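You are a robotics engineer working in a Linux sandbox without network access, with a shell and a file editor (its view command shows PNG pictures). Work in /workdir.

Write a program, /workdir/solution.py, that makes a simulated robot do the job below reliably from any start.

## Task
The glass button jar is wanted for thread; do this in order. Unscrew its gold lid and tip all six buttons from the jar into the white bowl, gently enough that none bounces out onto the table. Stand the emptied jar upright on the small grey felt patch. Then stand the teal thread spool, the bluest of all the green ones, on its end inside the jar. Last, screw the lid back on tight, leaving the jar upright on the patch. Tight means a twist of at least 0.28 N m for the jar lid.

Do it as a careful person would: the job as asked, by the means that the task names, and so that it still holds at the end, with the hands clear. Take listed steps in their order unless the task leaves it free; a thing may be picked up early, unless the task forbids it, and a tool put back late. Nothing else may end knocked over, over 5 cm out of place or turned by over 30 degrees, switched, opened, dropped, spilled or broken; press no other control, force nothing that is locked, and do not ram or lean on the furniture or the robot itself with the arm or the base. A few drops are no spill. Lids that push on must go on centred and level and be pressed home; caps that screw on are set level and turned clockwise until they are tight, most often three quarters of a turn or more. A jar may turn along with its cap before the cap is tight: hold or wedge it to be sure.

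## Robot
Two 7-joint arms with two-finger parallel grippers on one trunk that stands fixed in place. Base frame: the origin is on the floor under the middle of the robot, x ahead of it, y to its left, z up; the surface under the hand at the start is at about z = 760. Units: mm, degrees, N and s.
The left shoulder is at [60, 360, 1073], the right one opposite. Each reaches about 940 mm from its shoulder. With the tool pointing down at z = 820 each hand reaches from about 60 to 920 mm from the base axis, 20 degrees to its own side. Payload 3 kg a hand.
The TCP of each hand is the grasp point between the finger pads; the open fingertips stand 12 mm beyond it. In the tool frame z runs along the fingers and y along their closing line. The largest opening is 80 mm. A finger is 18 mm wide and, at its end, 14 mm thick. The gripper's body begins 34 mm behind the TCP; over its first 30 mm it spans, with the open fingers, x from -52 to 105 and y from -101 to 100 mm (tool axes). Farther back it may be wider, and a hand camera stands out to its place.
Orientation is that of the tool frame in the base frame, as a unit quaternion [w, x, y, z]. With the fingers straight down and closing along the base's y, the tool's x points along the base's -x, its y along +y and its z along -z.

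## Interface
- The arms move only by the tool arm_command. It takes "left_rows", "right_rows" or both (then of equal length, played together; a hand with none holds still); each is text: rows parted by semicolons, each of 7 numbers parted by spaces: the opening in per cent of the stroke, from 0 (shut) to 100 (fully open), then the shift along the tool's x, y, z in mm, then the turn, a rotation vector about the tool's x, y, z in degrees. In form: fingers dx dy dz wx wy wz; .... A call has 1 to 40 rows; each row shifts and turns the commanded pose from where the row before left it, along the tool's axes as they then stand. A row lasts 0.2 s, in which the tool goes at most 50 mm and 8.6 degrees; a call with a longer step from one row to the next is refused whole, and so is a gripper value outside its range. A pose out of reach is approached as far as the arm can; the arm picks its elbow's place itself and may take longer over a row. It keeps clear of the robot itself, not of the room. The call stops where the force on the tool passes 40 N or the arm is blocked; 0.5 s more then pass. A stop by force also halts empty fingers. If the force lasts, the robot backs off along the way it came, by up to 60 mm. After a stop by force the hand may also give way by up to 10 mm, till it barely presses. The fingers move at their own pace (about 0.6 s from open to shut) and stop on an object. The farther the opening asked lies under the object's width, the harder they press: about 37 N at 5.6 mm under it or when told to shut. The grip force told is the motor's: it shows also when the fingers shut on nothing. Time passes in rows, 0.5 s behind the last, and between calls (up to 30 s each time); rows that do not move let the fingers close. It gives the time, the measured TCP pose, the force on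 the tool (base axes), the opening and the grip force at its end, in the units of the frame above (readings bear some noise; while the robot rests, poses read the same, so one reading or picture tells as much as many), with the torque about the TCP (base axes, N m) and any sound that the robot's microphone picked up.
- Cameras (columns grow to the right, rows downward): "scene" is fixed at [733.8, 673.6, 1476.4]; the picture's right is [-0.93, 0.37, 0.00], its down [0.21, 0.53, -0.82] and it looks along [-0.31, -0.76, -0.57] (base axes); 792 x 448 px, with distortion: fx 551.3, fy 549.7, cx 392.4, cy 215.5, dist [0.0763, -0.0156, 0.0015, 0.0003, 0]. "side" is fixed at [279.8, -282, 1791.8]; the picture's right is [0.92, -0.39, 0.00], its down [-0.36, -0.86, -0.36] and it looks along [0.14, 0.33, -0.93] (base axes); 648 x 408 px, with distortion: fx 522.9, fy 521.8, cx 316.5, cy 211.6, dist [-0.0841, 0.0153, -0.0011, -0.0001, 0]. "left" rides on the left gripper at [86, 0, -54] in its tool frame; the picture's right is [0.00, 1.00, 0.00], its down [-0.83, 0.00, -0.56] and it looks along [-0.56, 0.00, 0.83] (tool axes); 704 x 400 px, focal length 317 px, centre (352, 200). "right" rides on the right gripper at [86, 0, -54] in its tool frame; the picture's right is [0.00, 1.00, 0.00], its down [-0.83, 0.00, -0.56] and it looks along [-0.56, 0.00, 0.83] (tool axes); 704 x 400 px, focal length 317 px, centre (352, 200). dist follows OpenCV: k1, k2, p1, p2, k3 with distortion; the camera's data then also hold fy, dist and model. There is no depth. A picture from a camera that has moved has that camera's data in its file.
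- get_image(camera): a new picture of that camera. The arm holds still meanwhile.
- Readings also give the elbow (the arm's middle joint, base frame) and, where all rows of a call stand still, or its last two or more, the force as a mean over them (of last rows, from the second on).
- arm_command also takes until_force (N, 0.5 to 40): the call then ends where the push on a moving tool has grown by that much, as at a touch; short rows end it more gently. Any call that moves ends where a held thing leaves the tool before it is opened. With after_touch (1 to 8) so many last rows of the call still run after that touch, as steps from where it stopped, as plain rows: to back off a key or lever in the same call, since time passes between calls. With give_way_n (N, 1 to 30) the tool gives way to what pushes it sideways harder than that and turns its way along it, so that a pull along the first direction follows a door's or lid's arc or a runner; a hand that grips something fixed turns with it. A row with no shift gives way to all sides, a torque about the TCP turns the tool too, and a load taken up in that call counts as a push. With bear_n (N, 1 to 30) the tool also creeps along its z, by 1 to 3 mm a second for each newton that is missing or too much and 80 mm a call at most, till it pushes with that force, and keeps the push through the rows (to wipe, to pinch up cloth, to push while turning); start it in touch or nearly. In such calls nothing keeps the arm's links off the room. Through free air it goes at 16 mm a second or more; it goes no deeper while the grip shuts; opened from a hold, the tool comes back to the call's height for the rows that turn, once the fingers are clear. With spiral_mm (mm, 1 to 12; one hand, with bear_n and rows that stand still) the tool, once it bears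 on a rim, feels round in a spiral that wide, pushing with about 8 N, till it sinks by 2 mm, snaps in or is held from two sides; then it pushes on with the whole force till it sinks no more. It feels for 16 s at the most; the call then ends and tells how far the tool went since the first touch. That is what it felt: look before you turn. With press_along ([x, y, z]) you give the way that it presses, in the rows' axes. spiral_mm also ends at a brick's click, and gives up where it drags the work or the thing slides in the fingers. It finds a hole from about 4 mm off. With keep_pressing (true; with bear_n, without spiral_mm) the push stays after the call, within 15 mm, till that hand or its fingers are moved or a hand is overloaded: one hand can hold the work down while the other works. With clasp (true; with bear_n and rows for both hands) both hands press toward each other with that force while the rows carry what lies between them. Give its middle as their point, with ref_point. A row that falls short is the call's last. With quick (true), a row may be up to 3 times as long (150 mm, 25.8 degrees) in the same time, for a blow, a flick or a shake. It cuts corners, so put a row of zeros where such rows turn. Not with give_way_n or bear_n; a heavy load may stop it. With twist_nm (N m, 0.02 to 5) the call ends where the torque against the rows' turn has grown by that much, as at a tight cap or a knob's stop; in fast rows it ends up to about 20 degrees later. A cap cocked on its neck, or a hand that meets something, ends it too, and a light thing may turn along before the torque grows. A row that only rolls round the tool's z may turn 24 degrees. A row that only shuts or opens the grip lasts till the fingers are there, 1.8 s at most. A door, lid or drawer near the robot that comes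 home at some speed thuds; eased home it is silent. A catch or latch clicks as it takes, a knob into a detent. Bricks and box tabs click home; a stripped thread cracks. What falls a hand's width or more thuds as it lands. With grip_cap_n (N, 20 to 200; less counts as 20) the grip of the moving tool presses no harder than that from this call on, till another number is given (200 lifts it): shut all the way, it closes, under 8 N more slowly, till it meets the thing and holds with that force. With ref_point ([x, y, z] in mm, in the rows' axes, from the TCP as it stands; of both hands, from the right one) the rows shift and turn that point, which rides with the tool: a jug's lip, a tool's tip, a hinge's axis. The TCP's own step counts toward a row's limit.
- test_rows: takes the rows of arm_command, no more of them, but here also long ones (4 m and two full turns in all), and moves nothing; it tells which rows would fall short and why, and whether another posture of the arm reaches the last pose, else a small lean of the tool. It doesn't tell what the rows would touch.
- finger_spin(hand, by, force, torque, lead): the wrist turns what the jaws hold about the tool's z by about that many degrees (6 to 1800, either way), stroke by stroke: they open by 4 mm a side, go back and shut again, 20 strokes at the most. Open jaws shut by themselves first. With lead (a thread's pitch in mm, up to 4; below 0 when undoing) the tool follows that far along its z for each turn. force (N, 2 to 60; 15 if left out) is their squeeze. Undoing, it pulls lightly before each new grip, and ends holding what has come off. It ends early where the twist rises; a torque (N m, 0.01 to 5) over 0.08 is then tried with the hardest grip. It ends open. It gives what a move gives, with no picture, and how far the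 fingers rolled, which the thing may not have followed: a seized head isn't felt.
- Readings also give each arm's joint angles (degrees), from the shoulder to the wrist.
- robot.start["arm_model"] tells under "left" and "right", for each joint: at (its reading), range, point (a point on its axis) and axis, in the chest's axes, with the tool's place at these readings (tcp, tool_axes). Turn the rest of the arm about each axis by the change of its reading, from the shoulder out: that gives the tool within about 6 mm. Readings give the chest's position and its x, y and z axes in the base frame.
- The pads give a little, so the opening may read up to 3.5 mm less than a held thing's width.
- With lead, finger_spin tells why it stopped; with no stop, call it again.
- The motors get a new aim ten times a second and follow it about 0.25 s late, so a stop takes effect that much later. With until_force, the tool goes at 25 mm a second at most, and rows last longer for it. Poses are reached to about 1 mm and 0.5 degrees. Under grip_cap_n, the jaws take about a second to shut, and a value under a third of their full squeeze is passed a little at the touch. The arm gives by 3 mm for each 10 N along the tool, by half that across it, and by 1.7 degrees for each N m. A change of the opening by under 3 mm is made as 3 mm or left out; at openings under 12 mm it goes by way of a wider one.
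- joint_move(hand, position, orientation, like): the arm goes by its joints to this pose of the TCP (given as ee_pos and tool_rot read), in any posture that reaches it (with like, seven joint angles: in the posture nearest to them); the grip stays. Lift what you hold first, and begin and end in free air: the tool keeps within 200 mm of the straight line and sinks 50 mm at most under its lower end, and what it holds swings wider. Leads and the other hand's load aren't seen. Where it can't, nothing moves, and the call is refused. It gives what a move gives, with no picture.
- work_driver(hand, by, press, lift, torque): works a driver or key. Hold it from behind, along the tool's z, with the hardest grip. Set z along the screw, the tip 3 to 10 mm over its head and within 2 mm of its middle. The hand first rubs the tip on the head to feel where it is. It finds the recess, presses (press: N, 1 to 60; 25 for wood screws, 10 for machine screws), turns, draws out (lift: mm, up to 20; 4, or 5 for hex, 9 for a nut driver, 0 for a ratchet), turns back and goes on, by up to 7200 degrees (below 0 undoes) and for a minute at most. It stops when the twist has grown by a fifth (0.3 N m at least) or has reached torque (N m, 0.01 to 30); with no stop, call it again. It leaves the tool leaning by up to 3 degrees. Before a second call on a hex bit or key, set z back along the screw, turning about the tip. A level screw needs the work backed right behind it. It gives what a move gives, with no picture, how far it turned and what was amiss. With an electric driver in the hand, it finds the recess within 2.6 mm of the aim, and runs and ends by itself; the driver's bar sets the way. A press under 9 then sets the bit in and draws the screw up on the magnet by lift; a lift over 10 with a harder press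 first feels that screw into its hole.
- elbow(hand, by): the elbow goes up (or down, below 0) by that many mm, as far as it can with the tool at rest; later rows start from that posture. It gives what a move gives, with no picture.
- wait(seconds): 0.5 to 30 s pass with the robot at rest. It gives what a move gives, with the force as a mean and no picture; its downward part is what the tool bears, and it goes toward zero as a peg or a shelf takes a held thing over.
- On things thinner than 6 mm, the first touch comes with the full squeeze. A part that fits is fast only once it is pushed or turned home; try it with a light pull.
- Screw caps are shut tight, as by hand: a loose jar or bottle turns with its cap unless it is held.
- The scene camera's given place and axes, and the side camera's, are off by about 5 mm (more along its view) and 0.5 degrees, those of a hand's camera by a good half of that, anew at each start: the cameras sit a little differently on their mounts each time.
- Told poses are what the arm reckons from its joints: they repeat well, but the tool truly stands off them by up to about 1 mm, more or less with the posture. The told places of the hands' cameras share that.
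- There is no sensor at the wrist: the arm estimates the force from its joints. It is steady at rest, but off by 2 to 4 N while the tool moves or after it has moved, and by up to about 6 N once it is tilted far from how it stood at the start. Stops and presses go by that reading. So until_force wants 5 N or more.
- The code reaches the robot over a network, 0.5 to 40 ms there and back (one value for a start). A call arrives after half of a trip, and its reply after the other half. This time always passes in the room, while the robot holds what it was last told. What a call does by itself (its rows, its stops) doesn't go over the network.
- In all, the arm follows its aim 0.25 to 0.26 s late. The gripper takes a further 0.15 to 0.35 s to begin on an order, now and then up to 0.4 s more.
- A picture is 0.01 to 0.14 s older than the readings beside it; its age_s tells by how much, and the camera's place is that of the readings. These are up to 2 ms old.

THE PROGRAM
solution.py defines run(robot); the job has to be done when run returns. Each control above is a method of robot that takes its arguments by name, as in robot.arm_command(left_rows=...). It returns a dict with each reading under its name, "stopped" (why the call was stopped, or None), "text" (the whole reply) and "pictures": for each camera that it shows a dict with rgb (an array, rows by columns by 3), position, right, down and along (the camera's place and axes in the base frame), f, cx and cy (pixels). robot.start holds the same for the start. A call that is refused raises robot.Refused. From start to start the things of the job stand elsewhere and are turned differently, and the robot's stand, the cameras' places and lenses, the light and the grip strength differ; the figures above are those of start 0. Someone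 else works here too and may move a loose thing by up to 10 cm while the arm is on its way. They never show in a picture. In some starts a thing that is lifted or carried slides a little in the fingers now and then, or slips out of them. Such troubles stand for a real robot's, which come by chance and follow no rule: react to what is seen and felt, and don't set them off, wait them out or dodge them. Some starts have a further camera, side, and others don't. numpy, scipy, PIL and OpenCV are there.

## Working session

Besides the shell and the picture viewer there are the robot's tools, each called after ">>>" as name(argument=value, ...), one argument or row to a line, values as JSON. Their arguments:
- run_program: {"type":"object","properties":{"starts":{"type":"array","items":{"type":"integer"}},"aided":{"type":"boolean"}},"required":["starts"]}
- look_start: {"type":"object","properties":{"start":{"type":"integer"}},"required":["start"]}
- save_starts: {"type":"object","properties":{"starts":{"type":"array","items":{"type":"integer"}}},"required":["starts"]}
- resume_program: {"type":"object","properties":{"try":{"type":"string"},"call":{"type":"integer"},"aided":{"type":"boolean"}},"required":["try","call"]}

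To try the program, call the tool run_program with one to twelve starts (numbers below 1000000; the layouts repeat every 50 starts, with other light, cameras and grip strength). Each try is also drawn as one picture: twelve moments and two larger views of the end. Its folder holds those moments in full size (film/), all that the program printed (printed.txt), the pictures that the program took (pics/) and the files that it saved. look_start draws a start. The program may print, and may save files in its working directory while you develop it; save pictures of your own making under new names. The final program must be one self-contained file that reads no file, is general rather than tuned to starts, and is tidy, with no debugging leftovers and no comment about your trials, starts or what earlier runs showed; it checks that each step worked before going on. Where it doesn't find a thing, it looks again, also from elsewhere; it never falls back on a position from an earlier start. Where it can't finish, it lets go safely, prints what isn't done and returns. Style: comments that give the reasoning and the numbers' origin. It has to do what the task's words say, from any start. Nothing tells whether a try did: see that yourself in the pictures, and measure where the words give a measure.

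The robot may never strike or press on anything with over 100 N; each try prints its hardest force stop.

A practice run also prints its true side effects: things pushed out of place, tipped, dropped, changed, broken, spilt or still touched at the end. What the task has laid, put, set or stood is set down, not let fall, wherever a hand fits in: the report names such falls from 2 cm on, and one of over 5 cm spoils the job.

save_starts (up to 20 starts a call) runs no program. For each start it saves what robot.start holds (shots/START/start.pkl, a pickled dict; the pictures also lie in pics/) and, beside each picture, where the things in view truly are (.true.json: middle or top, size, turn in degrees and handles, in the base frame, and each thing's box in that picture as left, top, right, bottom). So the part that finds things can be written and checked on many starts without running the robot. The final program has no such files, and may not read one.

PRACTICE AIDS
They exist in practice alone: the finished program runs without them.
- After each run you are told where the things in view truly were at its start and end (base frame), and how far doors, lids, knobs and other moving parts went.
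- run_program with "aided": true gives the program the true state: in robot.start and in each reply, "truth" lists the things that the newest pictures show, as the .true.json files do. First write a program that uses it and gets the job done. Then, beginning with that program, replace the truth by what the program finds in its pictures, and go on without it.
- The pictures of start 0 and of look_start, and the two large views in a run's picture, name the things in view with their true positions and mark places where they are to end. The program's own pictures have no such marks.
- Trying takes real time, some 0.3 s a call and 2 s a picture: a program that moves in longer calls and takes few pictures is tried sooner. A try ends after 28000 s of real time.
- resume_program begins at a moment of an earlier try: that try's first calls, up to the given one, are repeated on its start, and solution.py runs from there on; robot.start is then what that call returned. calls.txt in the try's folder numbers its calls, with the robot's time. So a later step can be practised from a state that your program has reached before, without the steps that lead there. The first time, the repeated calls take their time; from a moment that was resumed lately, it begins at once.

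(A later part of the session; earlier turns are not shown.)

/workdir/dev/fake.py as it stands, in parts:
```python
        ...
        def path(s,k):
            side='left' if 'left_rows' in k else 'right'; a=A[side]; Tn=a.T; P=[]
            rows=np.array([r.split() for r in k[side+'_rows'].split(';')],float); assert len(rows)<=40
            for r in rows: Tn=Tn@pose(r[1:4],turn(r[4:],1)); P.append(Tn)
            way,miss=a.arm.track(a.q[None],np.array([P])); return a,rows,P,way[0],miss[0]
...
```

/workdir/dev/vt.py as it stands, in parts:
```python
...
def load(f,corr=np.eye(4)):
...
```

```bash
cd /workdir && sed -n 330,760p src/f_job.py
```

```text
    def set_down(self, hand, T):
        """Lower what the hand holds until it rests, at about the tool pose T, and let go."""
        above = np.clip(hand.pose[2, 3] - T[2, 3], 5, 15)
        hand.go(moved(T, above * Z), step=above)
        if not hand.feel(moved(T, -15 * Z), step=1, force=5):
            raise Trouble(f"the {hand.cargo} found nothing to stand on")
        where = hand.pose @ hand.held
        {"jar": self.set_jar, "lid": self.set_lid}.get(hand.cargo, lambda p: self.set_spool(where))(where[:3, 3])
        hand.fingers(min(80, hand.width + 25))

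    def level_paths(self, hand, goals):
        """Ways to each goal that keep the jar upright: up, over and round, down; each with a cost.

        The jar may slide or slip out on the way, so it is best kept low and not over the bowl.
        """
        here, paths = hand.pose, []
        for goal in goals:
            spin = (heading_of(goal[:3, 1]) - heading_of(here[:3, 1]) + 180) % 360 - 180
            line = np.linspace(here[:3, 3], goal[:3, 3], 31)
            routes = [(line[15], lift, lift / 30) for lift in (0, 45, 95)]
            if apart(line, self.bowl).min() < BOWL_R + JAR_R:
                aside = 180 * toward(heading_of(line[-1] - line[0]) + 90)
                routes = [(line[15], 70, 5)] + [(self.bowl + side * aside, lift, 0.5 + lift / 30)
                                                for side in (1, -1) for lift in (0, 45)]
            for via, lift, cost in routes:
                z = line[:, 2].min() + lift
                start, end = (moved(T, max(0, z - T[2, 3]) * Z) for T in (here, goal))
                for angle in (spin, spin - 360 * np.sign(spin)) if abs(spin) > 120 else (spin,):
                    middle = pose(at_height(via, z), turn(Z, angle / 2) @ here[:3, :3])
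                    paths.append((cost, [start, middle, end, goal]))
        return paths

    def carry_jar(self, hand, places):
        """Carry the jar upright and low to the handiest of these places, and stand it there."""
        R = hand.pose[:3, :3]
        stands = [upright(hand.held, turn(Z, a) @ R, p) for p in places for a in range(-180, 180, 15)]
        if not stands:
            return False
        costs, paths = zip(*self.level_paths(hand, [moved(T, 22 * Z) for T in stands]))
        whole = [path + [moved(path[-1], -22 * Z)] for path in paths]
        for _, i, _ in hand.rank(whole, True, costs)[:12]:
            path, goal = paths[i], paths[i][-1]
            if hand.can_follow(whole[i]):
                place = (goal @ hand.held)[:3, 3] - 22 * Z
                hand.go(*path, step=18, twist=5)
                if hand is self.holder:
                    self.see_jar_in_hand()
                self.set_down(hand, upright(hand.held, goal[:3, :3], place))
                return True
        return False

    # ---- the jar

    def holds(self, jar, strokes):
        """Ways to hold the jar from the side, best first, that leave room for one of the strokes.

        Close to the left shoulder that arm is too folded to close the jar; the hands then change
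        parts. A cost over 11 means joints within a few degrees of their limits.
        """
        headings, holds = range(-180, 180, 10), []
        for holder in (self.right, self.left) if strokes is CLOSING else (self.holder,):
            worker = holder.other
            parked = worker.rank([[worker.rest_pose]], skip=("jar",))
            for cost, i, way in holder.rank([side_approach(jar, h) for h in headings], skip=("jar",),
                                            other_q=parked[0][2][0] if parked else None)[:14]:
                work = worker.rank([lid_work(jar + LID_TOP * Z, headings[i], *ends) for ends in strokes],
                                   bias=(0, 2.5, 4.5), skip=("jar",), other_q=way[-1], paired=True)
                holds += [Hold(cost + more, holder, headings[i], way, strokes[k]) for more, k, _ in work[:1]]
                if not strokes:
                    holds.append(Hold(cost, holder, headings[i], way, None))
            if any(hold.cost < 7 for hold in holds):
                break
        return sorted((hold for hold in holds if hold.cost < 11 or not strokes), key=lambda hold: hold.cost)

    def plan_hold(self, strokes):
        """Look at the jar and give the ways to hold it.

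        If there are none, or the lid has twice given trouble in this place, it is moved first.
        """
        self.rest(self.holder)
        self.see_jar()
        holds = self.holds(self.jar, strokes)
        if not holds or sum(apart(p, self.jar) < 30 for p, kind in self.tried if strokes and kind is strokes) > 1:
            self.shift_jar(self.workplaces(self.jar, strokes))
            self.see_jar()
            holds = self.holds(self.jar, strokes)
        if not holds:
            raise Trouble("the jar cannot be held")
        self.tried.append((self.jar, strokes))
        self.worker, self.holder = holds[0].holder.other, holds[0].holder
        return [hold for hold in holds if hold.holder is self.holder]

    def hold_jar(self, holds):
        """Take the standing jar from the side."""
        holder = self.holder
        holder.fingers(80)
        for hold in holds[:4]:
            path = side_approach(self.jar, hold.heading)
            if holder.try_travel(hold.postures[0], path[0]) and holder.can_follow(path[1:]):
                break
        else:
            raise Trouble("the jar cannot be held")
        # The open fingers have 8 mm to spare on each side, so look once more at each stage.
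        for back in (75, 40, 0):
            T = self.jar_in(holder.shoot(), self.jar, 60)
            if T is None or apart(T[:3, 3], self.jar) > 30:
                raise Trouble("the jar is no longer where it was")
            self.set_jar(T[:3, 3])
            if back and holder.feel(side_hold(self.jar, hold.heading, back), step=5, force=10):
                raise Trouble(f"the {holder.side} hand met something on the table")
        self.hold = hold
        self.descend(holder, side_hold(self.jar, hold.heading))
        self.take(holder, "jar", pose(self.jar), JAR_BALLS, 2 * JAR_R)
        self.jar = at_height((holder.pose @ holder.held)[:3, 3], self.jar[2])

    def release_jar(self):
        """Open the holder and draw it back the way it came, or upward if the arm has no room for that."""
        holder = self.holder
        if holder.cargo and self.hold:
            self.set_jar(self.jar)
        holder.fingers(80)
        self.hold = None
        back = unit(at_height(-holder.pose[:3, 2], 0))
        paths = [[moved(holder.pose, d * back + 3 * Z), moved(holder.pose, d * back + up * Z)]
                 for d, up in ((75, 60), (45, 80), (5, 90))]
        first, last = next(filter(holder.can_follow, paths), paths[-1])
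        # A stretched arm swerves by 15 mm if it sets off briskly, and would brush the jar.
        shift = (first - holder.pose)[:3, 3]
        holder.go(*(moved(holder.pose, s * s * shift) for s in np.linspace(0, 1, 30)[1:]), last, step=15)

    def see_jar_in_hand(self):
        """A carried jar may have slid or swung in the fingers; the ring on its neck shows that."""
        holder = self.holder
        shot = holder.shoot()
        T = find_held_ring(shot, holder.pose, holder.pose @ holder.held)
        if not holder.loaded:
            raise Trouble("the jar slipped out")
        if T is not None:
            holder.held = np.linalg.inv(holder.pose) @ T
            holder.load = carried(holder.held, JAR_BALLS)
        return shot

    def jar_is_firm(self):
        """Whether the pads are on the straight glass, which ends 66 mm up, and reach as far as its axis.

        Anywhere else their squeeze drives the jar further out of them.
        """
        tcp = np.linalg.inv(self.holder.held)[:3, 3]
        return tcp[2] < 64 and apart(tcp, (0, 0)) < 12.5

    def lift_jar(self):
        """Lift the held jar clear of the table, and make sure that it has come along."""
        holder = self.holder
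        self.hold = None
        holder.shift(22 * Z, step=8)
        self.see_jar_in_hand()
        if not self.jar_is_firm():
            self.stand_here(holder)
            raise Trouble("the jar slid in the fingers")

    def workplaces(self, near, strokes=()):
        """Free places where both hands can work on the jar, the easy ones near the given one first."""
        jar = self.world.things.pop("jar", None)
        between = at_height(self.left.arm.shoulder + self.right.arm.shoulder, TABLE) / 2 + 330 * X
        spots = self.free_spots((at_height(near, TABLE) + between) / 2, JAR_R + 40, 10)
        spots = [p for p in spots if apart(p, near) > 50]
        costs = [(hold.cost + apart(p, near) / 100, p) for p in spots for hold in self.holds(p, strokes)[:1]]
        if jar:
            self.world.things["jar"] = jar
        return [p for _, p in sorted(costs, key=lambda c: c[0])[:3]]

    def shift_jar(self, places):
        """Move the jar with the worker, by its lid or neck, where the holder cannot do it."""
        worker = self.worker
        top = self.jar + (LID_TOP if self.capped else JAR_H + 0.5) * Z
        holds = [top_hold(top, h, lean) for h in range(-180, 180, 30) for lean in (25, 10)]
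        worker.fingers(80)
        T = holds[worker.reach([[moved(T, 80 * Z), T] for T in holds], skip=("jar",))]
        was, seen = self.jar, self.jar_in(worker.shoot(), self.jar, 60)
        if seen is None or apart(seen[:3, 3], was) > 15:
            raise Trouble("the jar is no longer where it was")
        self.set_jar(seen[:3, 3])
        T = moved(T, self.jar - was)
        worker.go(moved(T, 30 * Z))
        self.descend(worker, T)
        self.take(worker, "jar", pose(self.jar), JAR_BALLS, 2 * LID_R if self.capped else 48)
        if places and apart(places[0], self.jar) < 45:   # so short a way needs only to clear the felt's edge
            worker.shift(7 * Z, step=3)
            self.set_down(worker, upright(worker.held, worker.pose[:3, :3], places[0]))
        else:
            worker.shift(22 * Z, step=8)
            if not self.carry_jar(worker, places):
                raise Trouble("the jar cannot be carried there")
        worker.shift(70 * Z)

    # ---- step 1: the lid comes off

    def lid_hand_over(self, hold):
        """Bring the worker over the jar, at the angle where its strokes begin.

        Gives the hold, with its strokes cut short if the robot finds no room for their last part.
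        """
        work, (start, end) = partial(lid_work, self.jar + LID_TOP * Z, hold.heading), hold.ends
        self.worker.reach([work(start, end)], skip=("jar",), other_q=hold.postures[-1], paired=True)
        for length in range(abs(end - start), 30, -15):
            ends = start, start + length * (1 if end > start else -1)
            if self.worker.can_follow(work(*ends)[1:]):
                return hold._replace(ends=ends)
        raise Trouble("the arm has no room to turn the lid here")

    def grip_lid(self, top):
        """Shut the worker's fingers on the lid of the held jar, and give its top's place as they feel it.

        Off centre, the two arms bend toward each other by just as much as they miss.
        """
        hands = (self.worker, self.holder)
        before = [hand.read("ee_pos") for hand in hands]
        self.take(self.worker, "lid", pose(top), LID_BALLS, 2 * LID_R)
        own, other = (hand.read("ee_pos") - p for hand, p in zip(hands, before))
        closing = unit(at_height(self.worker.pose[:3, 1], 0))
        return top + closing * np.clip((own - other) @ closing, -4, 4)

    def open_jar(self):
        worker, holder = self.worker, self.holder
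        holds = self.plan_hold(OPENING)
        if not self.capped:   # the lid came off in an earlier attempt
            return self.see_lid()
        self.rest(worker)
        self.hold_jar(holds)
        holding = holder.aim
        worker.fingers(80)
        self.hold = self.lid_hand_over(self.hold)
        heading, (start, end) = self.hold.heading, self.hold.ends
        seen = self.jar_in(worker.shoot(), self.jar, 20)
        if seen is None or not self.capped:
            raise Trouble("the lid was lost from sight")
        top = (at_height(seen[:3, 3], self.jar[2]) + self.jar) / 2 + LID_TOP * Z   # both cameras count alike
        first = stroke(top, heading, start, end)[0]
        worker.go(moved(first, 30 * Z))
        self.descend(worker, first, 3)
        rise = PITCH * (end - start) / 360
        for turned in range(end - start, 900, end - start):
            top = self.grip_lid(top)
            poses = stroke(top, heading, start, end, rise)
            if worker.follow(poses[1:], twist=5):
                raise Trouble("the lid would not turn")
            # The thread is a little over three quarters of a turn long: from there on, try a light pull.
            top = top + rise * (turned < 360) * Z
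            if turned > 340:
                if not worker.feel(moved(poses[-1], 14 * Z), step=1.5, force=7):
                    break
                worker.follow(poses[-1:], step=2)
                holder.follow([holding])   # the stop has left it where the pull took it
            worker.fingers(70)
            worker.go(*stroke(top, heading, end, start), twist=8)
        else:
            raise Trouble("the lid does not come off")
        self.capped, self.lid = False, top
        worker.go(moved(worker.pose, 20 * Z), moved(worker.pose, 30 * Z + 45 * toward(heading)), step=15)
        self.put_aside(worker, self.lid_spots())

    def lid_spots(self):
        """Free places for the lid, the handy ones first.

        It should not lie in the way of the hand that will hold the jar on the felt, and the other
        hand should reach it with ease.
        """
        felt = self.felt[:3, 3]
        spots = self.free_spots((felt + self.worker.pose[:3, 3]) / 2, 72, 20)
        for hold in self.holds(felt, CLOSING)[:1]:
            corridor = np.linspace(felt, felt - 260 * toward(hold.heading), 10)
            picks = [[top_hold(p + LID_H * Z, h)] for p in spots for h in range(0, 360, 60)]
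            parked = hold.holder.arm.postures(hold.holder.rest_pose)[0]
            easy = {i // 6 for cost, i, _ in hold.holder.other.rank(picks, other_q=parked) if cost < 6}
            order = sorted(range(len(spots)), key=lambda i: (i not in easy, apart(corridor, spots[i]).min() < 150))
            spots = [spots[i] for i in order]
        return spots

    def put_aside(self, hand, spots):
        """Lay the lid or the spool on one of these spots, the first ones by preference."""
        R, held = hand.pose[:3, :3], hand.held
        if hand.cargo == "lid":
            level, height = swing(R @ held[:3, 2], Z) @ R, LID_H
        else:   # the spool lies stable on its side, so it is put down that way
            R = min((tool(0, lean) for lean in range(-60, 61, 5)), key=lambda R: abs(R[2] @ held[:3, 2]))
            level, height = swing(R @ held[:3, 2], unit(at_height(R @ held[:3, 2], 0))) @ R, SPOOL_R + 0.5
        goals = [spun(pose(p + height * Z - level @ held[:3, 3], level), p, a)
                 for p in spots for a in range(0, 360, 30)]
        paths = [[moved(T, 45 * Z), moved(T, 6 * Z)] for T in goals]
        bias = np.arange(len(paths)) // 12 * 0.3
        if hand.cargo == "spool":   # it is to lie so that its end is easy to take next
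            ends = [spool_hold(*(T @ held)[:3, [3, 2]].T) for T in goals]
            costs = {i: cost for cost, i, _ in hand.rank([[backed(T, 75), T] for T in ends], load=NO_LOAD)}
            bias += [costs.get(i, 30) for i in range(len(goals))]
        self.set_down(hand, goals[hand.reach(paths, bias=bias)])
        hand.shift(80 * Z)

    # ---- step 2: the buttons go into the bowl

    def pour(self):
        holder = self.holder
        if holder.cargo != "jar":
            self.see_bowl()
            holds = self.plan_hold(())
            self.rest(self.worker)
            self.hold_jar(holds)
        self.rest(self.worker)
        self.lift_jar()
        doubt = True
        for _ in range(4):
            way, carry = self.plan_pour()
            holder.go(*carry, step=18, twist=5)
            if self.tip(way, doubt):
                return
            was = self.bowl
            self.see_bowl()
            self.rest(self.worker)
            doubt = apart(self.bowl, was) > 10   # if it is where it was, the holder just can't see it
        raise Trouble("the bowl does not stay in its place")

    def tip(self, way, doubt):
        """Tip the jar out and right it again. Tells whether that was done.

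        Up to 90 degrees the buttons stay in, and the holder's camera checks the bowl past the jar.
        From there it goes at 7 degrees a second, so that they start to slide on a slight slope.
        """
        holder = self.holder
        for stage, end, twist in ((0, 6, 5), (6, 9, 5), (9, 17, 1.5)):
            shot = self.see_jar_in_hand()
            holder.hide_load(shot)
            bowl, _ = find_bowl(shot, self.bowl, 15, least=0.3)
            if bowl is not None:
                self.set_bowl(bowl[:3, 3])
            poses = pouring(self.bowl, *way, holder.held)
            if not self.jar_is_firm() or (bowl is None and doubt):
                if stage:
                    holder.go(*poses[stage::-1], step=20, twist=7)
                if not self.jar_is_firm():
                    raise Trouble("the jar slid in the fingers")
                return False
            holder.go(*poses[stage + 1:end + 1], step=3 * twist, twist=twist)
        holder.go(*poses[:-5:-1], *poses[-3:], twist=5)   # rocking back and forth frees a jam in the neck
        holder.go(*poses[::-1], step=20, twist=7)
        self.see_jar_in_hand()
        return True

    def plan_pour(self):
        """The handiest direction and roll for tipping, and the way to where the tipping begins."""
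        holder = self.holder
        ways = [(h, roll) for h in range(-180, 180, 20) for roll in (-75, -50, -25, 0, 25, 50, 75)]
        tips = [pouring(self.bowl, *way, holder.held) for way in ways]
        # The gripper keeps the mouth 3 cm higher in some rolls than in others; a short fall is gentler.
        falls = [np.mean([(T @ holder.held @ (0, 0, JAR_H, 1))[2] for T in tip[10:15]]) - TABLE for tip in tips]
        ways, costs, paths = zip(*[(way, cost + fall / 10, path + tip[1:]) for way, tip, fall in zip(ways, tips, falls)
                                   for cost, path in self.level_paths(holder, tip[:1])])
        clear = []
        for cost, i, postures in holder.rank(paths, True, costs, skip=("bowl",)):
            # Jar and arm must keep off the bowl on their way there; only when tipped may the jar dip in.
            carry = len(densify([holder.pose, *paths[i][:4]], 45, 12))
            cost += holder.strain(postures[None, 1:carry])[0] / 2
            if np.isfinite(cost + holder.strain(postures[None, carry:], load=NO_LOAD)[0]):
                clear.append((cost, i))
        for _, i in sorted(clear):
            if holder.can_follow(paths[i]):
                return ways[i], paths[i][:4]
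        raise Trouble("no way to pour from this hold")

    # ---- step 3: the jar stands on the felt

    def felt_places(self):
        """The felt's middle, or a place along it if only that lets both hands work there later."""
        middle, along = self.felt[:3, 3], self.felt[:3, 0]
        places = (middle, middle + 14 * along, middle - 14 * along)   # the jar has 19 mm to spare that way
        return next(([p] for p in places if self.holds(p, CLOSING)), [middle])

    def check_empty(self):
        """Look straight down into the jar on the felt, and tip it again if a button stayed in."""
        for again in range(3):
            if again:
                self.pour()
            self.jar_to_felt()
            if not buttons_in(self.worker.look(self.jar + LID_TOP * Z, 150, (0,)), self.jar):
                break
        else:
            self.flaws.append("something still showed in the jar after it was tipped three times")
        self.check_bowl()

    def check_bowl(self):
        """Buttons should show in the bowl and none beside it. A spill can't be undone, only told."""
        self.see_bowl()
        self.shot.shown[self.shot.cover(JAR_SHAPE + self.jar)] = 0
        spots = dark_spots(self.shot, self.bowl, 160)
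        outside = [p for p in spots if apart(p, self.bowl) > BOWL_R + 15 and apart(p, self.lid) > LID_R + 25
                   and not self.on_felt(p, -15) and self.world.bare[cell_of(p)] > 30]
        # One button covers about 70 points of the grid.
        if (apart(spots, self.bowl) < BOWL_R).sum() < 40 or len(outside) > 40:
            self.flaws.append("not all buttons seem to lie in the bowl")

    def jar_to_felt(self):
        holder = self.holder
        for inset in (29, 29, 29, 26, 20):   # its foot has a radius of 29 mm; at last, most of it has to do
            self.see_felt()
            if holder.cargo != "jar":
                self.see_jar()
                if self.on_felt(self.jar, inset):
                    return
                self.shift_jar([self.felt[:3, 3]] if self.capped else self.felt_places())
                continue
            self.rest(self.worker)
            if not (self.carry_jar(holder, self.felt_places())
                    or self.carry_jar(holder, self.workplaces(self.felt[:3, 3]))
                    or self.carry_jar(holder, self.free_spots(holder.pose[:3, 3], JAR_R + 20))):
                raise Trouble("nowhere to stand the jar")
            self.release_jar()
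            self.rest(holder)
        raise Trouble("the jar is not on the felt")

    # ---- step 4: the spool stands in the jar

    def spool_grips(self):
        """Holds on the spool as it lies or stands: (tool pose, spool pose, fit for the jar).

        A hold fit for the jar is on the end that will be the top. The spool's z points to that end.
        """
        centre, axis = self.spool[:3, 3], self.spool[:3, 2]
        if abs(axis[2]) > 0.5:
            return [(pads_at(centre + (SPOOL_L / 2 - 3) * Z, tool(h, 30)), pose(centre), True)
                    for h in range(0, 360, 30)]
        taken, grips = obstacles_round(self.shot, self.spool) - centre, []
        end = SPOOL_L / 2 - 1
        for top in (axis, -axis):
```

```bash
cd /workdir && sed -n 760,1175p src/f_job.py
```

```text
        for top in (axis, -axis):
            lengthwise, across = taken @ top, taken @ np.cross(Z, top)
            for at, lean in ((end, 30), (end, 36), (0, 0), (0, 15), (0, 30), (10, 33), (8, 38), (8, 42)):
                # A slanting finger covers this much; it is 14 mm thick and stands off by 3.5.
                if ((lengthwise > at - 15) & (lengthwise < at + 11 + lean / 3) & (abs(across) < 37.5)).sum() < 6:
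                    grips.append((spool_hold(centre, top, at, lean), pose(centre, swing(Z, top)), at == end))
        return grips

    def roll_spool(self):
        """Roll the spool away from its neighbours under the shut fingertips, to make room."""
        worker, centre, axis = self.worker, self.spool[:3, 3], self.spool[:3, 2]
        taken, across = obstacles_round(self.shot, self.spool) - centre, np.cross(Z, axis)
        beside = taken[abs(taken @ axis) < SPOOL_L / 2] @ across
        gaps = [np.sort(np.append(side * beside[side * beside > 0], [90] * 4))[3] for side in (1, -1)]
        out = across if gaps[0] > gaps[1] else -across
        # The spool goes half as far as the fingertips, and 24 mm is all that their width allows.
        distance = min(24, 42 - min(gaps), abs(gaps[0] - gaps[1]) / 2)
        if distance < 3:
            raise Trouble("there is no room round the spool")
        paths = []
        for R in [tool(heading_of(top), lean) for top in (axis, -axis) for lean in (10, -10, -20, -30, -36, -42)]:
            tip = min(PAD_CORNERS @ R.T, key=lambda corner: corner[2])
            T = pose(centre + SPOOL_R * Z - distance / 2 * out - tip, R)
            end = moved(T, 2 * distance * out)
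            paths.append([backed(T, 60), moved(T, 5 * Z), T, end, moved(backed(end, 45), 20 * Z)])
        worker.fingers(0)
        path = paths[worker.reach(paths, skip=("spool",))]
        shift = self.spool_shift()
        worker.go(moved(path[1], shift), step=15)
        if not worker.feel(moved(path[2], shift - 6 * Z), step=1, force=5):
            raise Trouble("the fingertips missed the spool")
        # 1.8 mm into the arm's give are about 6 N: enough for the pads to drive it.
        press = moved(worker.pose, -1.8 * Z)
        worker.follow([press, moved(press, 2 * distance * out), moved(press, 2 * distance * out + 5 * Z)], step=4)
        worker.go(moved(backed(worker.pose, 45), 20 * Z))
        self.set_spool(moved(self.spool, distance * out))

    def spool_shift(self):
        """A last look from the hand's present pose: how far the spool is from where it was taken to be."""
        shot = self.worker.shoot()
        teal = tealness(shot, self.divide - 0.1)   # the hand shades it
        T, share = fit_outline([(shot, teal)], SPOOL_SHAPE, self.spool, ON_TABLE, 8)
        if share < 0.4 or apart(T[:3, 3], self.spool[:3, 3]) > 8:
            raise Trouble("the spool is no longer where it was")
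        shift = T[:3, 3] - self.spool[:3, 3]
        self.set_spool(T)
        return shift

    def pick_spool(self):
        """Pick the spool up, and tell whether the hold is fit for the jar."""
        worker = self.worker
        for _ in range(4):
            self.see_spool()
            grips = self.spool_grips()
            paths = [[backed(T, 55), T] for T, _, _ in grips]
            if worker.rank(paths, skip=("spool",)):
                break
            self.roll_spool()
        worker.fingers(42)
        # Leaning by over 33 degrees, the box on the hand may come to rest on other spools.
        bias = [10 * (not fit) + max(0, angle_between(T[:3, 2], -Z) - 33) / 2
                + sum(6 * closeness(angle_between(T[:3, 2], z), 40) for z in self.missed) for T, _, fit in grips]
        T, spool, fit = grips[worker.reach(paths, skip=("spool",), bias=bias)]
        self.missed.append(T[:3, 2])
        shift = self.spool_shift()
        worker.go(moved(backed(T, 35), shift))
        self.descend(worker, moved(T, shift), 6)
        self.take(worker, "spool", moved(spool, shift), SPOOL_BALLS, 2 * SPOOL_R)
        self.missed.clear()
        worker.go(moved(worker.pose, 12 * Z), moved(backed(worker.pose, 45), 25 * Z), step=12)
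        self.see_spool_in_hand(worker.shoot())
        return fit

    def see_spool_in_hand(self, *shots):
        worker = self.worker
        # In the hand's shadow it looks less blue by up to 0.15.
        T, share = fit_outline([(shot, tealness(shot, self.divide - 0.15)) for shot in shots], SPOOL_SHAPE,
                               worker.pose @ worker.held, (4, 4, 4, 6, 6, 6), 8)
        if share < 0.3 or not worker.holds(2 * SPOOL_R):
            raise Trouble("the spool slipped")
        worker.held = np.linalg.inv(worker.pose) @ T
        worker.load = carried(worker.held, SPOOL_BALLS)

    def over_mouth(self, R, clearance):
        """Tool pose with the held spool upright over the jar, its lower end so far above the rim."""
        return upright(self.worker.held, R, self.jar + (JAR_H + clearance + STUB + SPOOL_L / 2) * Z)

    def into_mouth(self, R):
        """The same, lowered until the pads are just above the rim: they don't fit through it."""
        T = self.over_mouth(R, 0)
        lowest = (PAD_CORNERS @ T[:3, :3].T + T[:3, 3])[:, 2].min()
        return moved(T, (self.jar[2] + JAR_H + 1.5 - lowest) * Z)

    def line_up(self, R):
        """Bring the held spool upright over the middle of the mouth, where it has 2.5 mm of play.

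        A camera judges well only across its view. So the holder looks on from the side, and
        the ring, which both see, ties the two pictures together.
        """
        worker, holder = self.worker, self.holder
        ahead = heading_of(R[:, 2])
        sides = [(ahead + side * angle, slant) for side in (1, -1) for angle in (90, 110, 130) for slant in (60, 70)]
        try:
            holder.reach([[holder.view(self.jar + (JAR_H + 10) * Z, 240, h + flip, -slant if flip else slant)]
                         for h, slant in sides for flip in (0, 180)])
        except Trouble:
            pass   # one view has to do; the way down is felt for in any case
        for _ in range(5):
            shots = [worker.shoot(), holder.shoot()]
            shots[1].hide_gripper(worker.pose, worker.read("opening"), 3)
            rings = [find_ring(shot, self.jar[2], self.jar, 30, (5, 5, 2, 0.01, 0.01, 0.01)) for shot in shots]
            if rings[0] is None:
                raise Trouble("the jar is no longer where it was")
            self.set_jar(rings[0][:3, 3])
            if rings[1] is None:
                shots.pop()
            else:
                shots[1].frame = moved(shots[1].frame, (rings[0] - rings[1])[:3, 3])
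            self.see_spool_in_hand(*shots)
            T = self.over_mouth(R, 8)
            if np.linalg.norm(T[:3, 3] - worker.pose[:3, 3]) < 0.8:
                break
            worker.go(T, step=8)

    def insert_spool(self):
        worker = self.worker
        for _ in range(4):
            if self.pick_spool():
                break
            self.put_aside(worker, self.free_spots((self.jar + self.spool[:3, 3]) / 2, 72))
        else:
            raise Trouble("no hold on the spool's end")
        turns = [tool(h, 60) for h in range(0, 360, 20)]
        R = turns[worker.reach([[self.over_mouth(R, 35), self.into_mouth(R)] for R in turns], skip=("jar",))]
        # The camera is under the hand now. 15 mm over the rim it still clears the jar, wherever
        # that may be, and sees the spool and the ring in one picture.
        for _ in range(3):
            worker.go(self.over_mouth(R, 15), step=10)
            self.line_up(R)
            if self.attempt("lowering the spool", lambda: self.descend(worker, self.into_mouth(R), 4)):
                break
        else:
            raise Trouble("the spool does not go through the mouth")
        worker.fingers(55)
        worker.go(moved(worker.pose, 25 * Z), moved(backed(worker.pose, 50), 60 * Z))
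        self.spool = pose(self.jar)
        self.rest(self.holder)

    def rock_jar(self):
        """Stand a leaning spool up. With the jar on its side the spool comes to lie along the glass,
        and it stays there while the jar is slowly stood up again."""
        holder = self.holder
        holds = self.plan_hold(())
        self.rest(self.worker)
        self.hold_jar(holds)
        self.lift_jar()
        inward = unit(at_height(holder.arm.shoulder - self.jar, 0))   # a stretched arm has to draw in first
        paths = [[holder.pose] + laying_over(moved(holder.pose @ holder.held, shift), h, holder.held)
                 for h in range(0, 360, 30) for shift in (0 * Z, 120 * inward + 50 * Z)]
        ranked = holder.rank(paths, from_here=True, bias=[(path[-1][2, 3] - TABLE) / 30 for path in paths])
        path = next((paths[i] for _, i, _ in ranked if holder.can_follow(paths[i])), None)
        if path is None:
            raise Trouble("no room to rock the jar")
        holder.go(*path, step=10, twist=4)
        holder.go(*path[::-1], step=6, twist=2.5)
        self.see_jar_in_hand()
        self.stand_here(holder)
        self.release_jar()
        self.rest(holder)

    def spool_to_jar(self):
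        self.rest(self.holder)
        self.jar_to_felt()
        if self.spool_in_jar() is None:
            self.insert_spool()
        self.keep_spool_upright()

    def keep_spool_upright(self):
        for _ in range(3):
            lean = self.spool_in_jar()
            if lean is None:
                raise Trouble("the spool is not in the jar")
            if lean < 2.5:
                return
            self.rock_jar()
        raise Trouble("the spool leans in the jar")

    def spool_in_jar(self):
        self.see_jar()
        return spool_lean(self.worker.look(self.jar + JAR_H * Z, 200, (0,)), self.jar)

    # ---- step 5: the lid goes back on

    def pick_lid(self):
        worker = self.worker
        self.see_lid()
        worker.fingers(80)
        holds = [top_hold(self.lid, h) for h in range(0, 360, 30)]
        T = holds[worker.reach([[moved(T, 80 * Z), moved(T, 3 * Z)] for T in holds], skip=("lid",))]
        was, shot = self.lid, worker.shoot()
        seen = find_lid(shot, was[2], was, 40, slack=(5, 5, 1, 0.01, 0.01, 0.01))
        if seen is None or apart(seen[:3, 3], was) > 15:
            raise Trouble("the lid is no longer where it was")
        self.set_lid(seen[:3, 3])
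        worker.go(moved(T, self.lid - was + 25 * Z))
        self.descend(worker, moved(T, self.lid - was), 3)
        self.take(worker, "lid", pose(self.lid), LID_BALLS, 2 * LID_R)
        worker.shift(60 * Z, step=12)
        if open_side_up(shot, seen[:3, 3]):
            self.pass_lid()
            raise Trouble("the lid lay open side up and had to be turned over")

    def pass_lid(self):
        """Turn the held lid over: the other hand takes it from the far face and becomes the worker."""
        giver, taker = self.worker, self.holder
        middle = (giver.arm.shoulder + taker.arm.shoulder) / 2 + 400 * X
        across = swing(Z, unit(taker.arm.shoulder - giver.arm.shoulder))
        over = pose(-LID_H * Z, turn(X, 180))
        closing = heading_of((giver.held @ over)[1, :3])   # the two pairs of fingers are to cross
        holds = [top_hold(np.zeros(3), closing + flip, 0) for flip in (0, 180)]
        lids = [pose(middle, turn(Z, yaw) @ across @ turn(Z, roll))
                for yaw in (-25, 0, 25) for roll in range(0, 360, 30)]
        gives = [[lid @ np.linalg.inv(giver.held @ over)] for lid in lids]
        takes = [[[lid @ moved(T, 100 * Z), lid @ T] for T in holds] for lid in lids]
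        costs = {i: cost + more for cost, i, way in giver.rank(gives)
                 for more, _, _ in taker.rank(takes[i], other_q=way[-1], paired=True)[:1]}
        i = giver.reach(gives, bias=[costs.get(i, 100) for i in range(len(lids))])
        taker.fingers(80)
        T = takes[i][taker.reach(takes[i], paired=True)][-1]
        taker.go(backed(T, 25))
        self.descend(taker, T, 3)
        self.take(taker, "lid", lids[i], LID_BALLS, 2 * LID_R)
        giver.fingers(80)
        self.worker, self.holder = taker, giver
        giver.shift(90 * T[:3, 2], step=15)
        self.rest(giver)

    def seat_lid(self):
        """Set the held lid level on the neck, by the holder's camera, and give its top's place."""
        worker, holder = self.worker, self.holder
        self.see_jar_in_hand()
        neck = (holder.pose @ holder.held)[:3] @ (0, 0, RING_H, 1)
        top = at_height(neck, self.jar[2] + LID_TOP + 3)   # the lid rests 3 mm above where it is tight
        R = worker.pose[:3, :3]
        # 20 mm higher its skirt, 12 mm deep, clears the rim even if the lid has swung in the fingers.
        worker.go(upright(worker.held, R, top + 40 * Z))
        worker.go(upright(worker.held, R, top + 20 * Z), step=8)
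        for _ in range(4):
            shot = holder.shoot()
            shot.hide_gripper(worker.pose, worker.read("opening"), 2)
            T, share = fit_outline([(shot, goldness(shot))], LID_SHAPE, worker.pose @ worker.held,
                                   (3, 3, 3, 5, 5, 5), 6)
            if share < 0.4 or not worker.holds(2 * LID_R):
                raise Trouble("the lid slipped")
            worker.held = np.linalg.inv(worker.pose) @ T
            if apart(T[:3, 3], top) < 0.7 and angle_between(T[:3, 2], Z) < 1.5:
                break
            worker.go(upright(worker.held, R, top + 16 * Z), step=8)
        touched = worker.feel(upright(worker.held, R, top - 5 * Z), step=1, force=5)
        if touched and (worker.pose @ worker.held)[2, 3] > top[2] + 3:   # it has only 1.5 mm of play on the rim
            worker.follow([worker.pose], bear_n=6, spiral_mm=3, press_along=(-worker.pose[2, :3]).tolist())
            worker.aim = worker.pose
        rest = (worker.pose @ worker.held)[:3, 3]
        if not touched or rest[2] > top[2] + 3:
            worker.shift(25 * Z, step=5)
            raise Trouble("the lid does not sit on the neck")
        return rest

    def close_jar(self):
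        self.rest(self.holder)
        self.see_jar()
        if not self.capped:   # the last chance to look inside
            self.keep_spool_upright()
        holds = self.plan_hold(CLOSING)
        worker, holder = self.worker, self.holder
        self.rest(holder)
        if not self.capped:   # otherwise it is on from an earlier attempt
            self.pick_lid()
        self.lid_hand_over(holds[0])
        self.hold_jar(holds)
        self.hold = self.lid_hand_over(self.hold)
        if self.capped:
            top = self.jar + (LID_TOP + 1.5) * Z
            worker.fingers(80)
            worker.go(moved(stroke(top, self.hold.heading, *self.hold.ends)[0], 30 * Z))
        else:
            top = self.seat_lid()
            worker.fingers(70)
            self.capped = True
        twist = self.screw_down(top)
        worker.fingers(80)
        worker.go(moved(worker.pose, 35 * Z), moved(worker.pose, 80 * Z + 25 * toward(self.hold.heading)))
        shot = holder.shoot()
        T, share = fit_outline([(shot, goldness(shot))], CAPPED_SHAPE, pose(self.jar + LID_TOP * Z), ANY_WAY, 6)
        self.release_jar()
        # A cocked lid feels tight too, but it slants and stands high.
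        if share > 0.5 and (angle_between(T[:3, 2], Z) > 6 or T[2, 3] > self.jar[2] + LID_TOP + 2.5):
            self.open_jar()
            raise Trouble("the lid sat crooked")
        if twist < 1.5 * TIGHT:
            raise Trouble("the lid is not tight")
        print(f"The lid is tightened to about {twist:.2f} N m.")
        self.let_go()

    def screw_down(self, top):
        """Turn the lid clockwise until it is tight, and give the greatest twist that was felt.

        The hands feel the twist with opposite signs; their mean is good to about 0.1 N m. It grows
        by 0.02 N m a degree, and from 0.7 on the fingers slip, so the aim is 0.6.
        """
        worker, holder = self.worker, self.holder
        heading, (start, end) = self.hold.heading, self.hold.ends
        lowest, best, unloaded = self.jar[2] + LID_TOP, 0.0, []

        def reading():
            return (worker.read("moment")[2] - holder.read("moment")[2]) / 2

        for _ in range(720 // (start - end)):
            worker.go(top_hold(top, heading + 180 + start), twist=8, step=8)
            top = self.grip_lid(top)
            unloaded.append(reading())
            sink = max(PITCH * (end - start) / 360, lowest - top[2])
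            worker.follow(stroke(top, heading, start, end, sink)[1:], twist=5, twist_nm=0.3)
            angle, beyond = (heading_of(worker.aim[:3, 1]) - 90 - heading) % 360 - 180, 0
            # From the first resistance on, go by small steps and read the twist after each.
            while True:
                twist = reading() - np.median(unloaded)
                best = max(best, twist)
                tight = best > 0.6 or beyond > 14
                if tight or angle < end + 1:
                    break
                step = min(np.interp(twist, (0.1, 0.2, 0.5), (8, 4, 1.5)), angle - end)
                angle -= step
                beyond += step * (best > 1.5 * TIGHT)
                worker.follow([top_hold(top + sink * Z, heading + 180 + angle)])
            top = top + sink * Z
            worker.fingers(70)
            worker.go(*stroke(top, heading, angle, start), twist=8)   # from here it can also rise as it came
            if tight:
                break
        return best

    # ---- when something goes wrong

    def free_worker(self):
        worker = self.worker
        if worker.loaded:
            if worker.cargo == "jar":
                self.stand_here(worker)
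            elif worker.cargo == "spool" or not self.on_neck():
                worker.shift(40 * Z, step=10)
                self.put_aside(worker, self.free_spots(worker.pose[:3, 3], 72))
        if worker.cargo:
            worker.fingers(80)
        if worker.pose[2, 3] < TABLE + 170:
            worker.shift(70 * Z)

    def on_neck(self):
        """Whether the lid in the worker's fingers is down on the jar."""
        top = (self.worker.pose @ self.worker.held)[:3, 3]
        return apart(top, self.jar) < 10 and top[2] < self.jar[2] + LID_TOP + 8

    def free_holder(self):
        holder = self.holder
        lifted = holder.loaded and self.hold is None
        if lifted and not self.carry_jar(holder, self.free_spots(holder.pose[:3, 3], JAR_R + 20)):
            self.stand_here(holder)
        if lifted or holder.pose[2, 3] < TABLE + 100:
            self.release_jar()
        elif holder.cargo:
            holder.fingers(80)

    def stand_here(self, hand):
        below = at_height((hand.pose @ hand.held)[:3, 3], TABLE + FELT_H)
        self.set_down(hand, upright(hand.held, hand.pose[:3, :3], below))

    def let_go(self):
        """Put down whatever is still held and bring both hands clear."""
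        acts = [self.free_worker, self.free_holder, lambda: self.rest(self.worker), lambda: self.rest(self.holder)]
        for _ in range(4):   # one arm may have been in the other's way
            if all([self.attempt("letting go", act) for act in acts]):
                break
        self.worker, self.holder = self.left, self.right

    def attempt(self, name, step):
        try:
            step()
            return True
        # The last three are how a fit fails on a picture that shows nothing of use.
        except (Trouble, self.worker.robot.Refused, ValueError, IndexError, cv2.error) as trouble:
            print(f"While {name}: {trouble}")
            return False

    def persist(self, name, step):
        """Try a step until it works, each time anew with empty hands. Tells whether it did."""
        for _ in range(8):
            if self.attempt(name, step):
                return True
            self.let_go()
            if self.left.cargo or self.right.cargo:
                break
        return False


def run(robot):
    job = Job(robot)
    steps = [("finding the things", job.survey), ("unscrewing the lid", job.open_jar),
             ("tipping the buttons into the bowl", job.pour), ("standing the emptied jar on the felt", job.check_empty),
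             ("standing the spool in the jar", job.spool_to_jar), ("screwing the lid on", job.close_jar),
             ("leaving the jar on the felt", job.jar_to_felt)]
    for number, (name, step) in enumerate(steps):
        if not job.persist(name, step):
            print("Not done:", ", ".join(name for name, _ in steps[number:]))
            return
    job.let_go()
    print("Finished, but " + " and ".join(job.flaws) if job.flaws else "Done.")
```

```bash
cd /workdir && cat > dev/sp_hist.py <<'E'
import pickle,glob,os,sys
import numpy as np
run=sys.argv[1]; lo=int(sys.argv[2])
fs=sorted(glob.glob(f'runs/{run}/*.pkl'),key=lambda f:int(os.path.basename(f).split('_')[0]) if os.path.basename(f)[0].isdigit() else 0)
for f in fs:
    n=os.path.basename(f)
    if not n[0].isdigit() or int(n.split('_')[0])<lo: continue
    p=pickle.load(open(f,'rb')); t=p.get('truth') or []
    sp=[x for x in t if x['name']=='thread spool' and x['size'][0]==35]
    jar=[x for x in t if x['name']=='button jar']
    print(n,[(x['centre'],x.get('tilt'),x.get('turn')) for x in sp+jar])
E
python3 dev/sp_hist.py 071_start181 236; sed -n '/^ *28[4-9]\|^ *29[0-4]/p' runs/071_start181/poses.txt | cut -c1-260
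```

```text
237_line_up_left.pkl [([430.0, 476.0, 898.0], 1, None), ([430.0, 475.0, 812.0], 0, None)]
238_line_up_right.pkl [([430.0, 476.0, 898.0], 1, None), ([430.0, 475.0, 812.0], 0, None)]
240_line_up_left.pkl [([432.0, 475.0, 899.0], 1, None), ([430.0, 475.0, 812.0], 0, None)]
241_line_up_right.pkl [([432.0, 475.0, 899.0], 1, None), ([430.0, 475.0, 812.0], 0, None)]
252_see_jar_left.pkl [([430.0, 474.0, 795.0], 0, None), ([430.0, 475.0, 812.0], 0, None)]
254_spool_in_jar_left.pkl [([430.0, 474.0, 795.0], 0, None), ([430.0, 475.0, 812.0], 0, None)]
256_see_jar_left.pkl [([430.0, 474.0, 795.0], 0, None), ([430.0, 475.0, 812.0], 0, None)]
258_see_jar_left.pkl [([430.0, 474.0, 795.0], 0, None), ([430.0, 475.0, 812.0], 0, None)]
260_spool_in_jar_left.pkl [([430.0, 474.0, 795.0], 0, None), ([430.0, 475.0, 812.0], 0, None)]
262_see_jar_left.pkl [([430.0, 474.0, 795.0], 0, None), ([430.0, 475.0, 812.0], 0, None)]
264_see_lid_left.pkl [([430.0, 474.0, 795.0], 0, None), ([430.0, 475.0, 812.0], 0, None)]
270_pick_lid_left.pkl [([430.0, 474.0, 795.0], 0, None), ([430.0, 475.0, 812.0], 0, None)]
284_hold_jar_right.pkl [([430.0, 474.0, 795.0], 0, None), ([430.0, 475.0, 812.0], 0, None)]
286_hold_jar_right.pkl [([430.0, 474.0, 795.0], 0, None), ([430.0, 475.0, 812.0], 0, None)]
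288_hold_jar_right.pkl [([430.0, 474.0, 795.0], 0, None), ([430.0, 475.0, 812.0], 0, None)]
294_see_jar_in_hand_right.pkl [([423.0, 473.0, 795.0], 12, None), ([429.0, 475.0, 812.0], 0, None)]
297_seat_lid_right.pkl [([423.0, 473.0, 795.0], 12, None), ([429.0, 475.0, 812.0], 0, None)]
299_seat_lid_right.pkl [([423.0, 473.0, 795.0], 12, None), ([429.0, 475.0, 812.0], 0, None)]
301_seat_lid_right.pkl [([423.0, 473.0, 795.0], 12, None), ([428.0, 475.0, 812.0], 0, None)]
335_close_jar_right.pkl [([423.0, 473.0, 795.0], 12, None), ([428.0, 476.0, 812.0], 0, None)]
346_see_felt_left.pkl [([422.0, 473.0, 795.0], 12, None), ([428.0, 476.0, 812.0], 0, None)]
348_see_jar_left.pkl [([422.0, 473.0, 795.0], 12, None), ([428.0, 476.0, 812.0], 0, None)]
285 arm_c L [429.5,501.4,944.7] o52.8 F[0.5,2.7,-0.3] M[-0.22,-0.05,-0.03] q[-29,-15,3,157,42,40,-110] R [430.5,396.0,815.5] o79.8 F[0.2,0.2,-1.2] M[0.1,-0.16,0.26] q[78,68,-26,73,150,54,42]
287 arm_c L [429.5,501.4,944.8] o52.8 F[0.5,2.5,0.3] M[-0.19,-0.02,-0.13] q[-29,-15,3,157,42,40,-110] R [430.7,430.9,815.5] o79.8 F[-0.8,0.1,-0.2] M[-0.01,-0.02,0.07] q[75,74,-23,59,147,47,44]
289 arm_c L [429.5,501.3,944.8] o52.8 F[1.6,2.7,0.3] M[-0.37,0.08,-0.06] q[-29,-15,3,157,42,40,-110] R [430.5,469.1,816.7] o79.8 F[0.6,0.5,-0.7] M[-0.02,-0.06,0.24] q[75,94,-41,26,155,35,61]
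290 arm_c L [429.6,501.4,944.8] o52.8 F[1.6,3.7,0.0] M[-0.43,0.07,-0.11] q[-29,-15,2,157,42,40,-110] R [428.4,470.2,816.6] o79.8 F[-0.9,0.2,-2.0] M[0.32,-0.04,0.05] q[78,95,-50,28,163,37,63]
291 arm_c L [429.5,501.3,944.8] o52.8 F[2.2,2.9,0.0] M[-0.36,0.21,-0.18] q[-29,-15,2,157,42,40,-110] R [428.4,470.4,817.4] o61.4 F[1.0,0.8,-2.3] M[0.12,0.02,0.28] q[78,95,-49,29,162,37,62]
292 joint L [428.2,501.3,944.7] o52.8 F[1.3,2.1,0.0] M[-0.2,0.08,-0.16] q[-29,-15,2,157,42,40,-110] R [428.4,470.4,817.4] o61.4 F[1.2,0.7,-2.2] M[0.12,0.04,0.3] q[78,95,-49,29,162,37,62]
```

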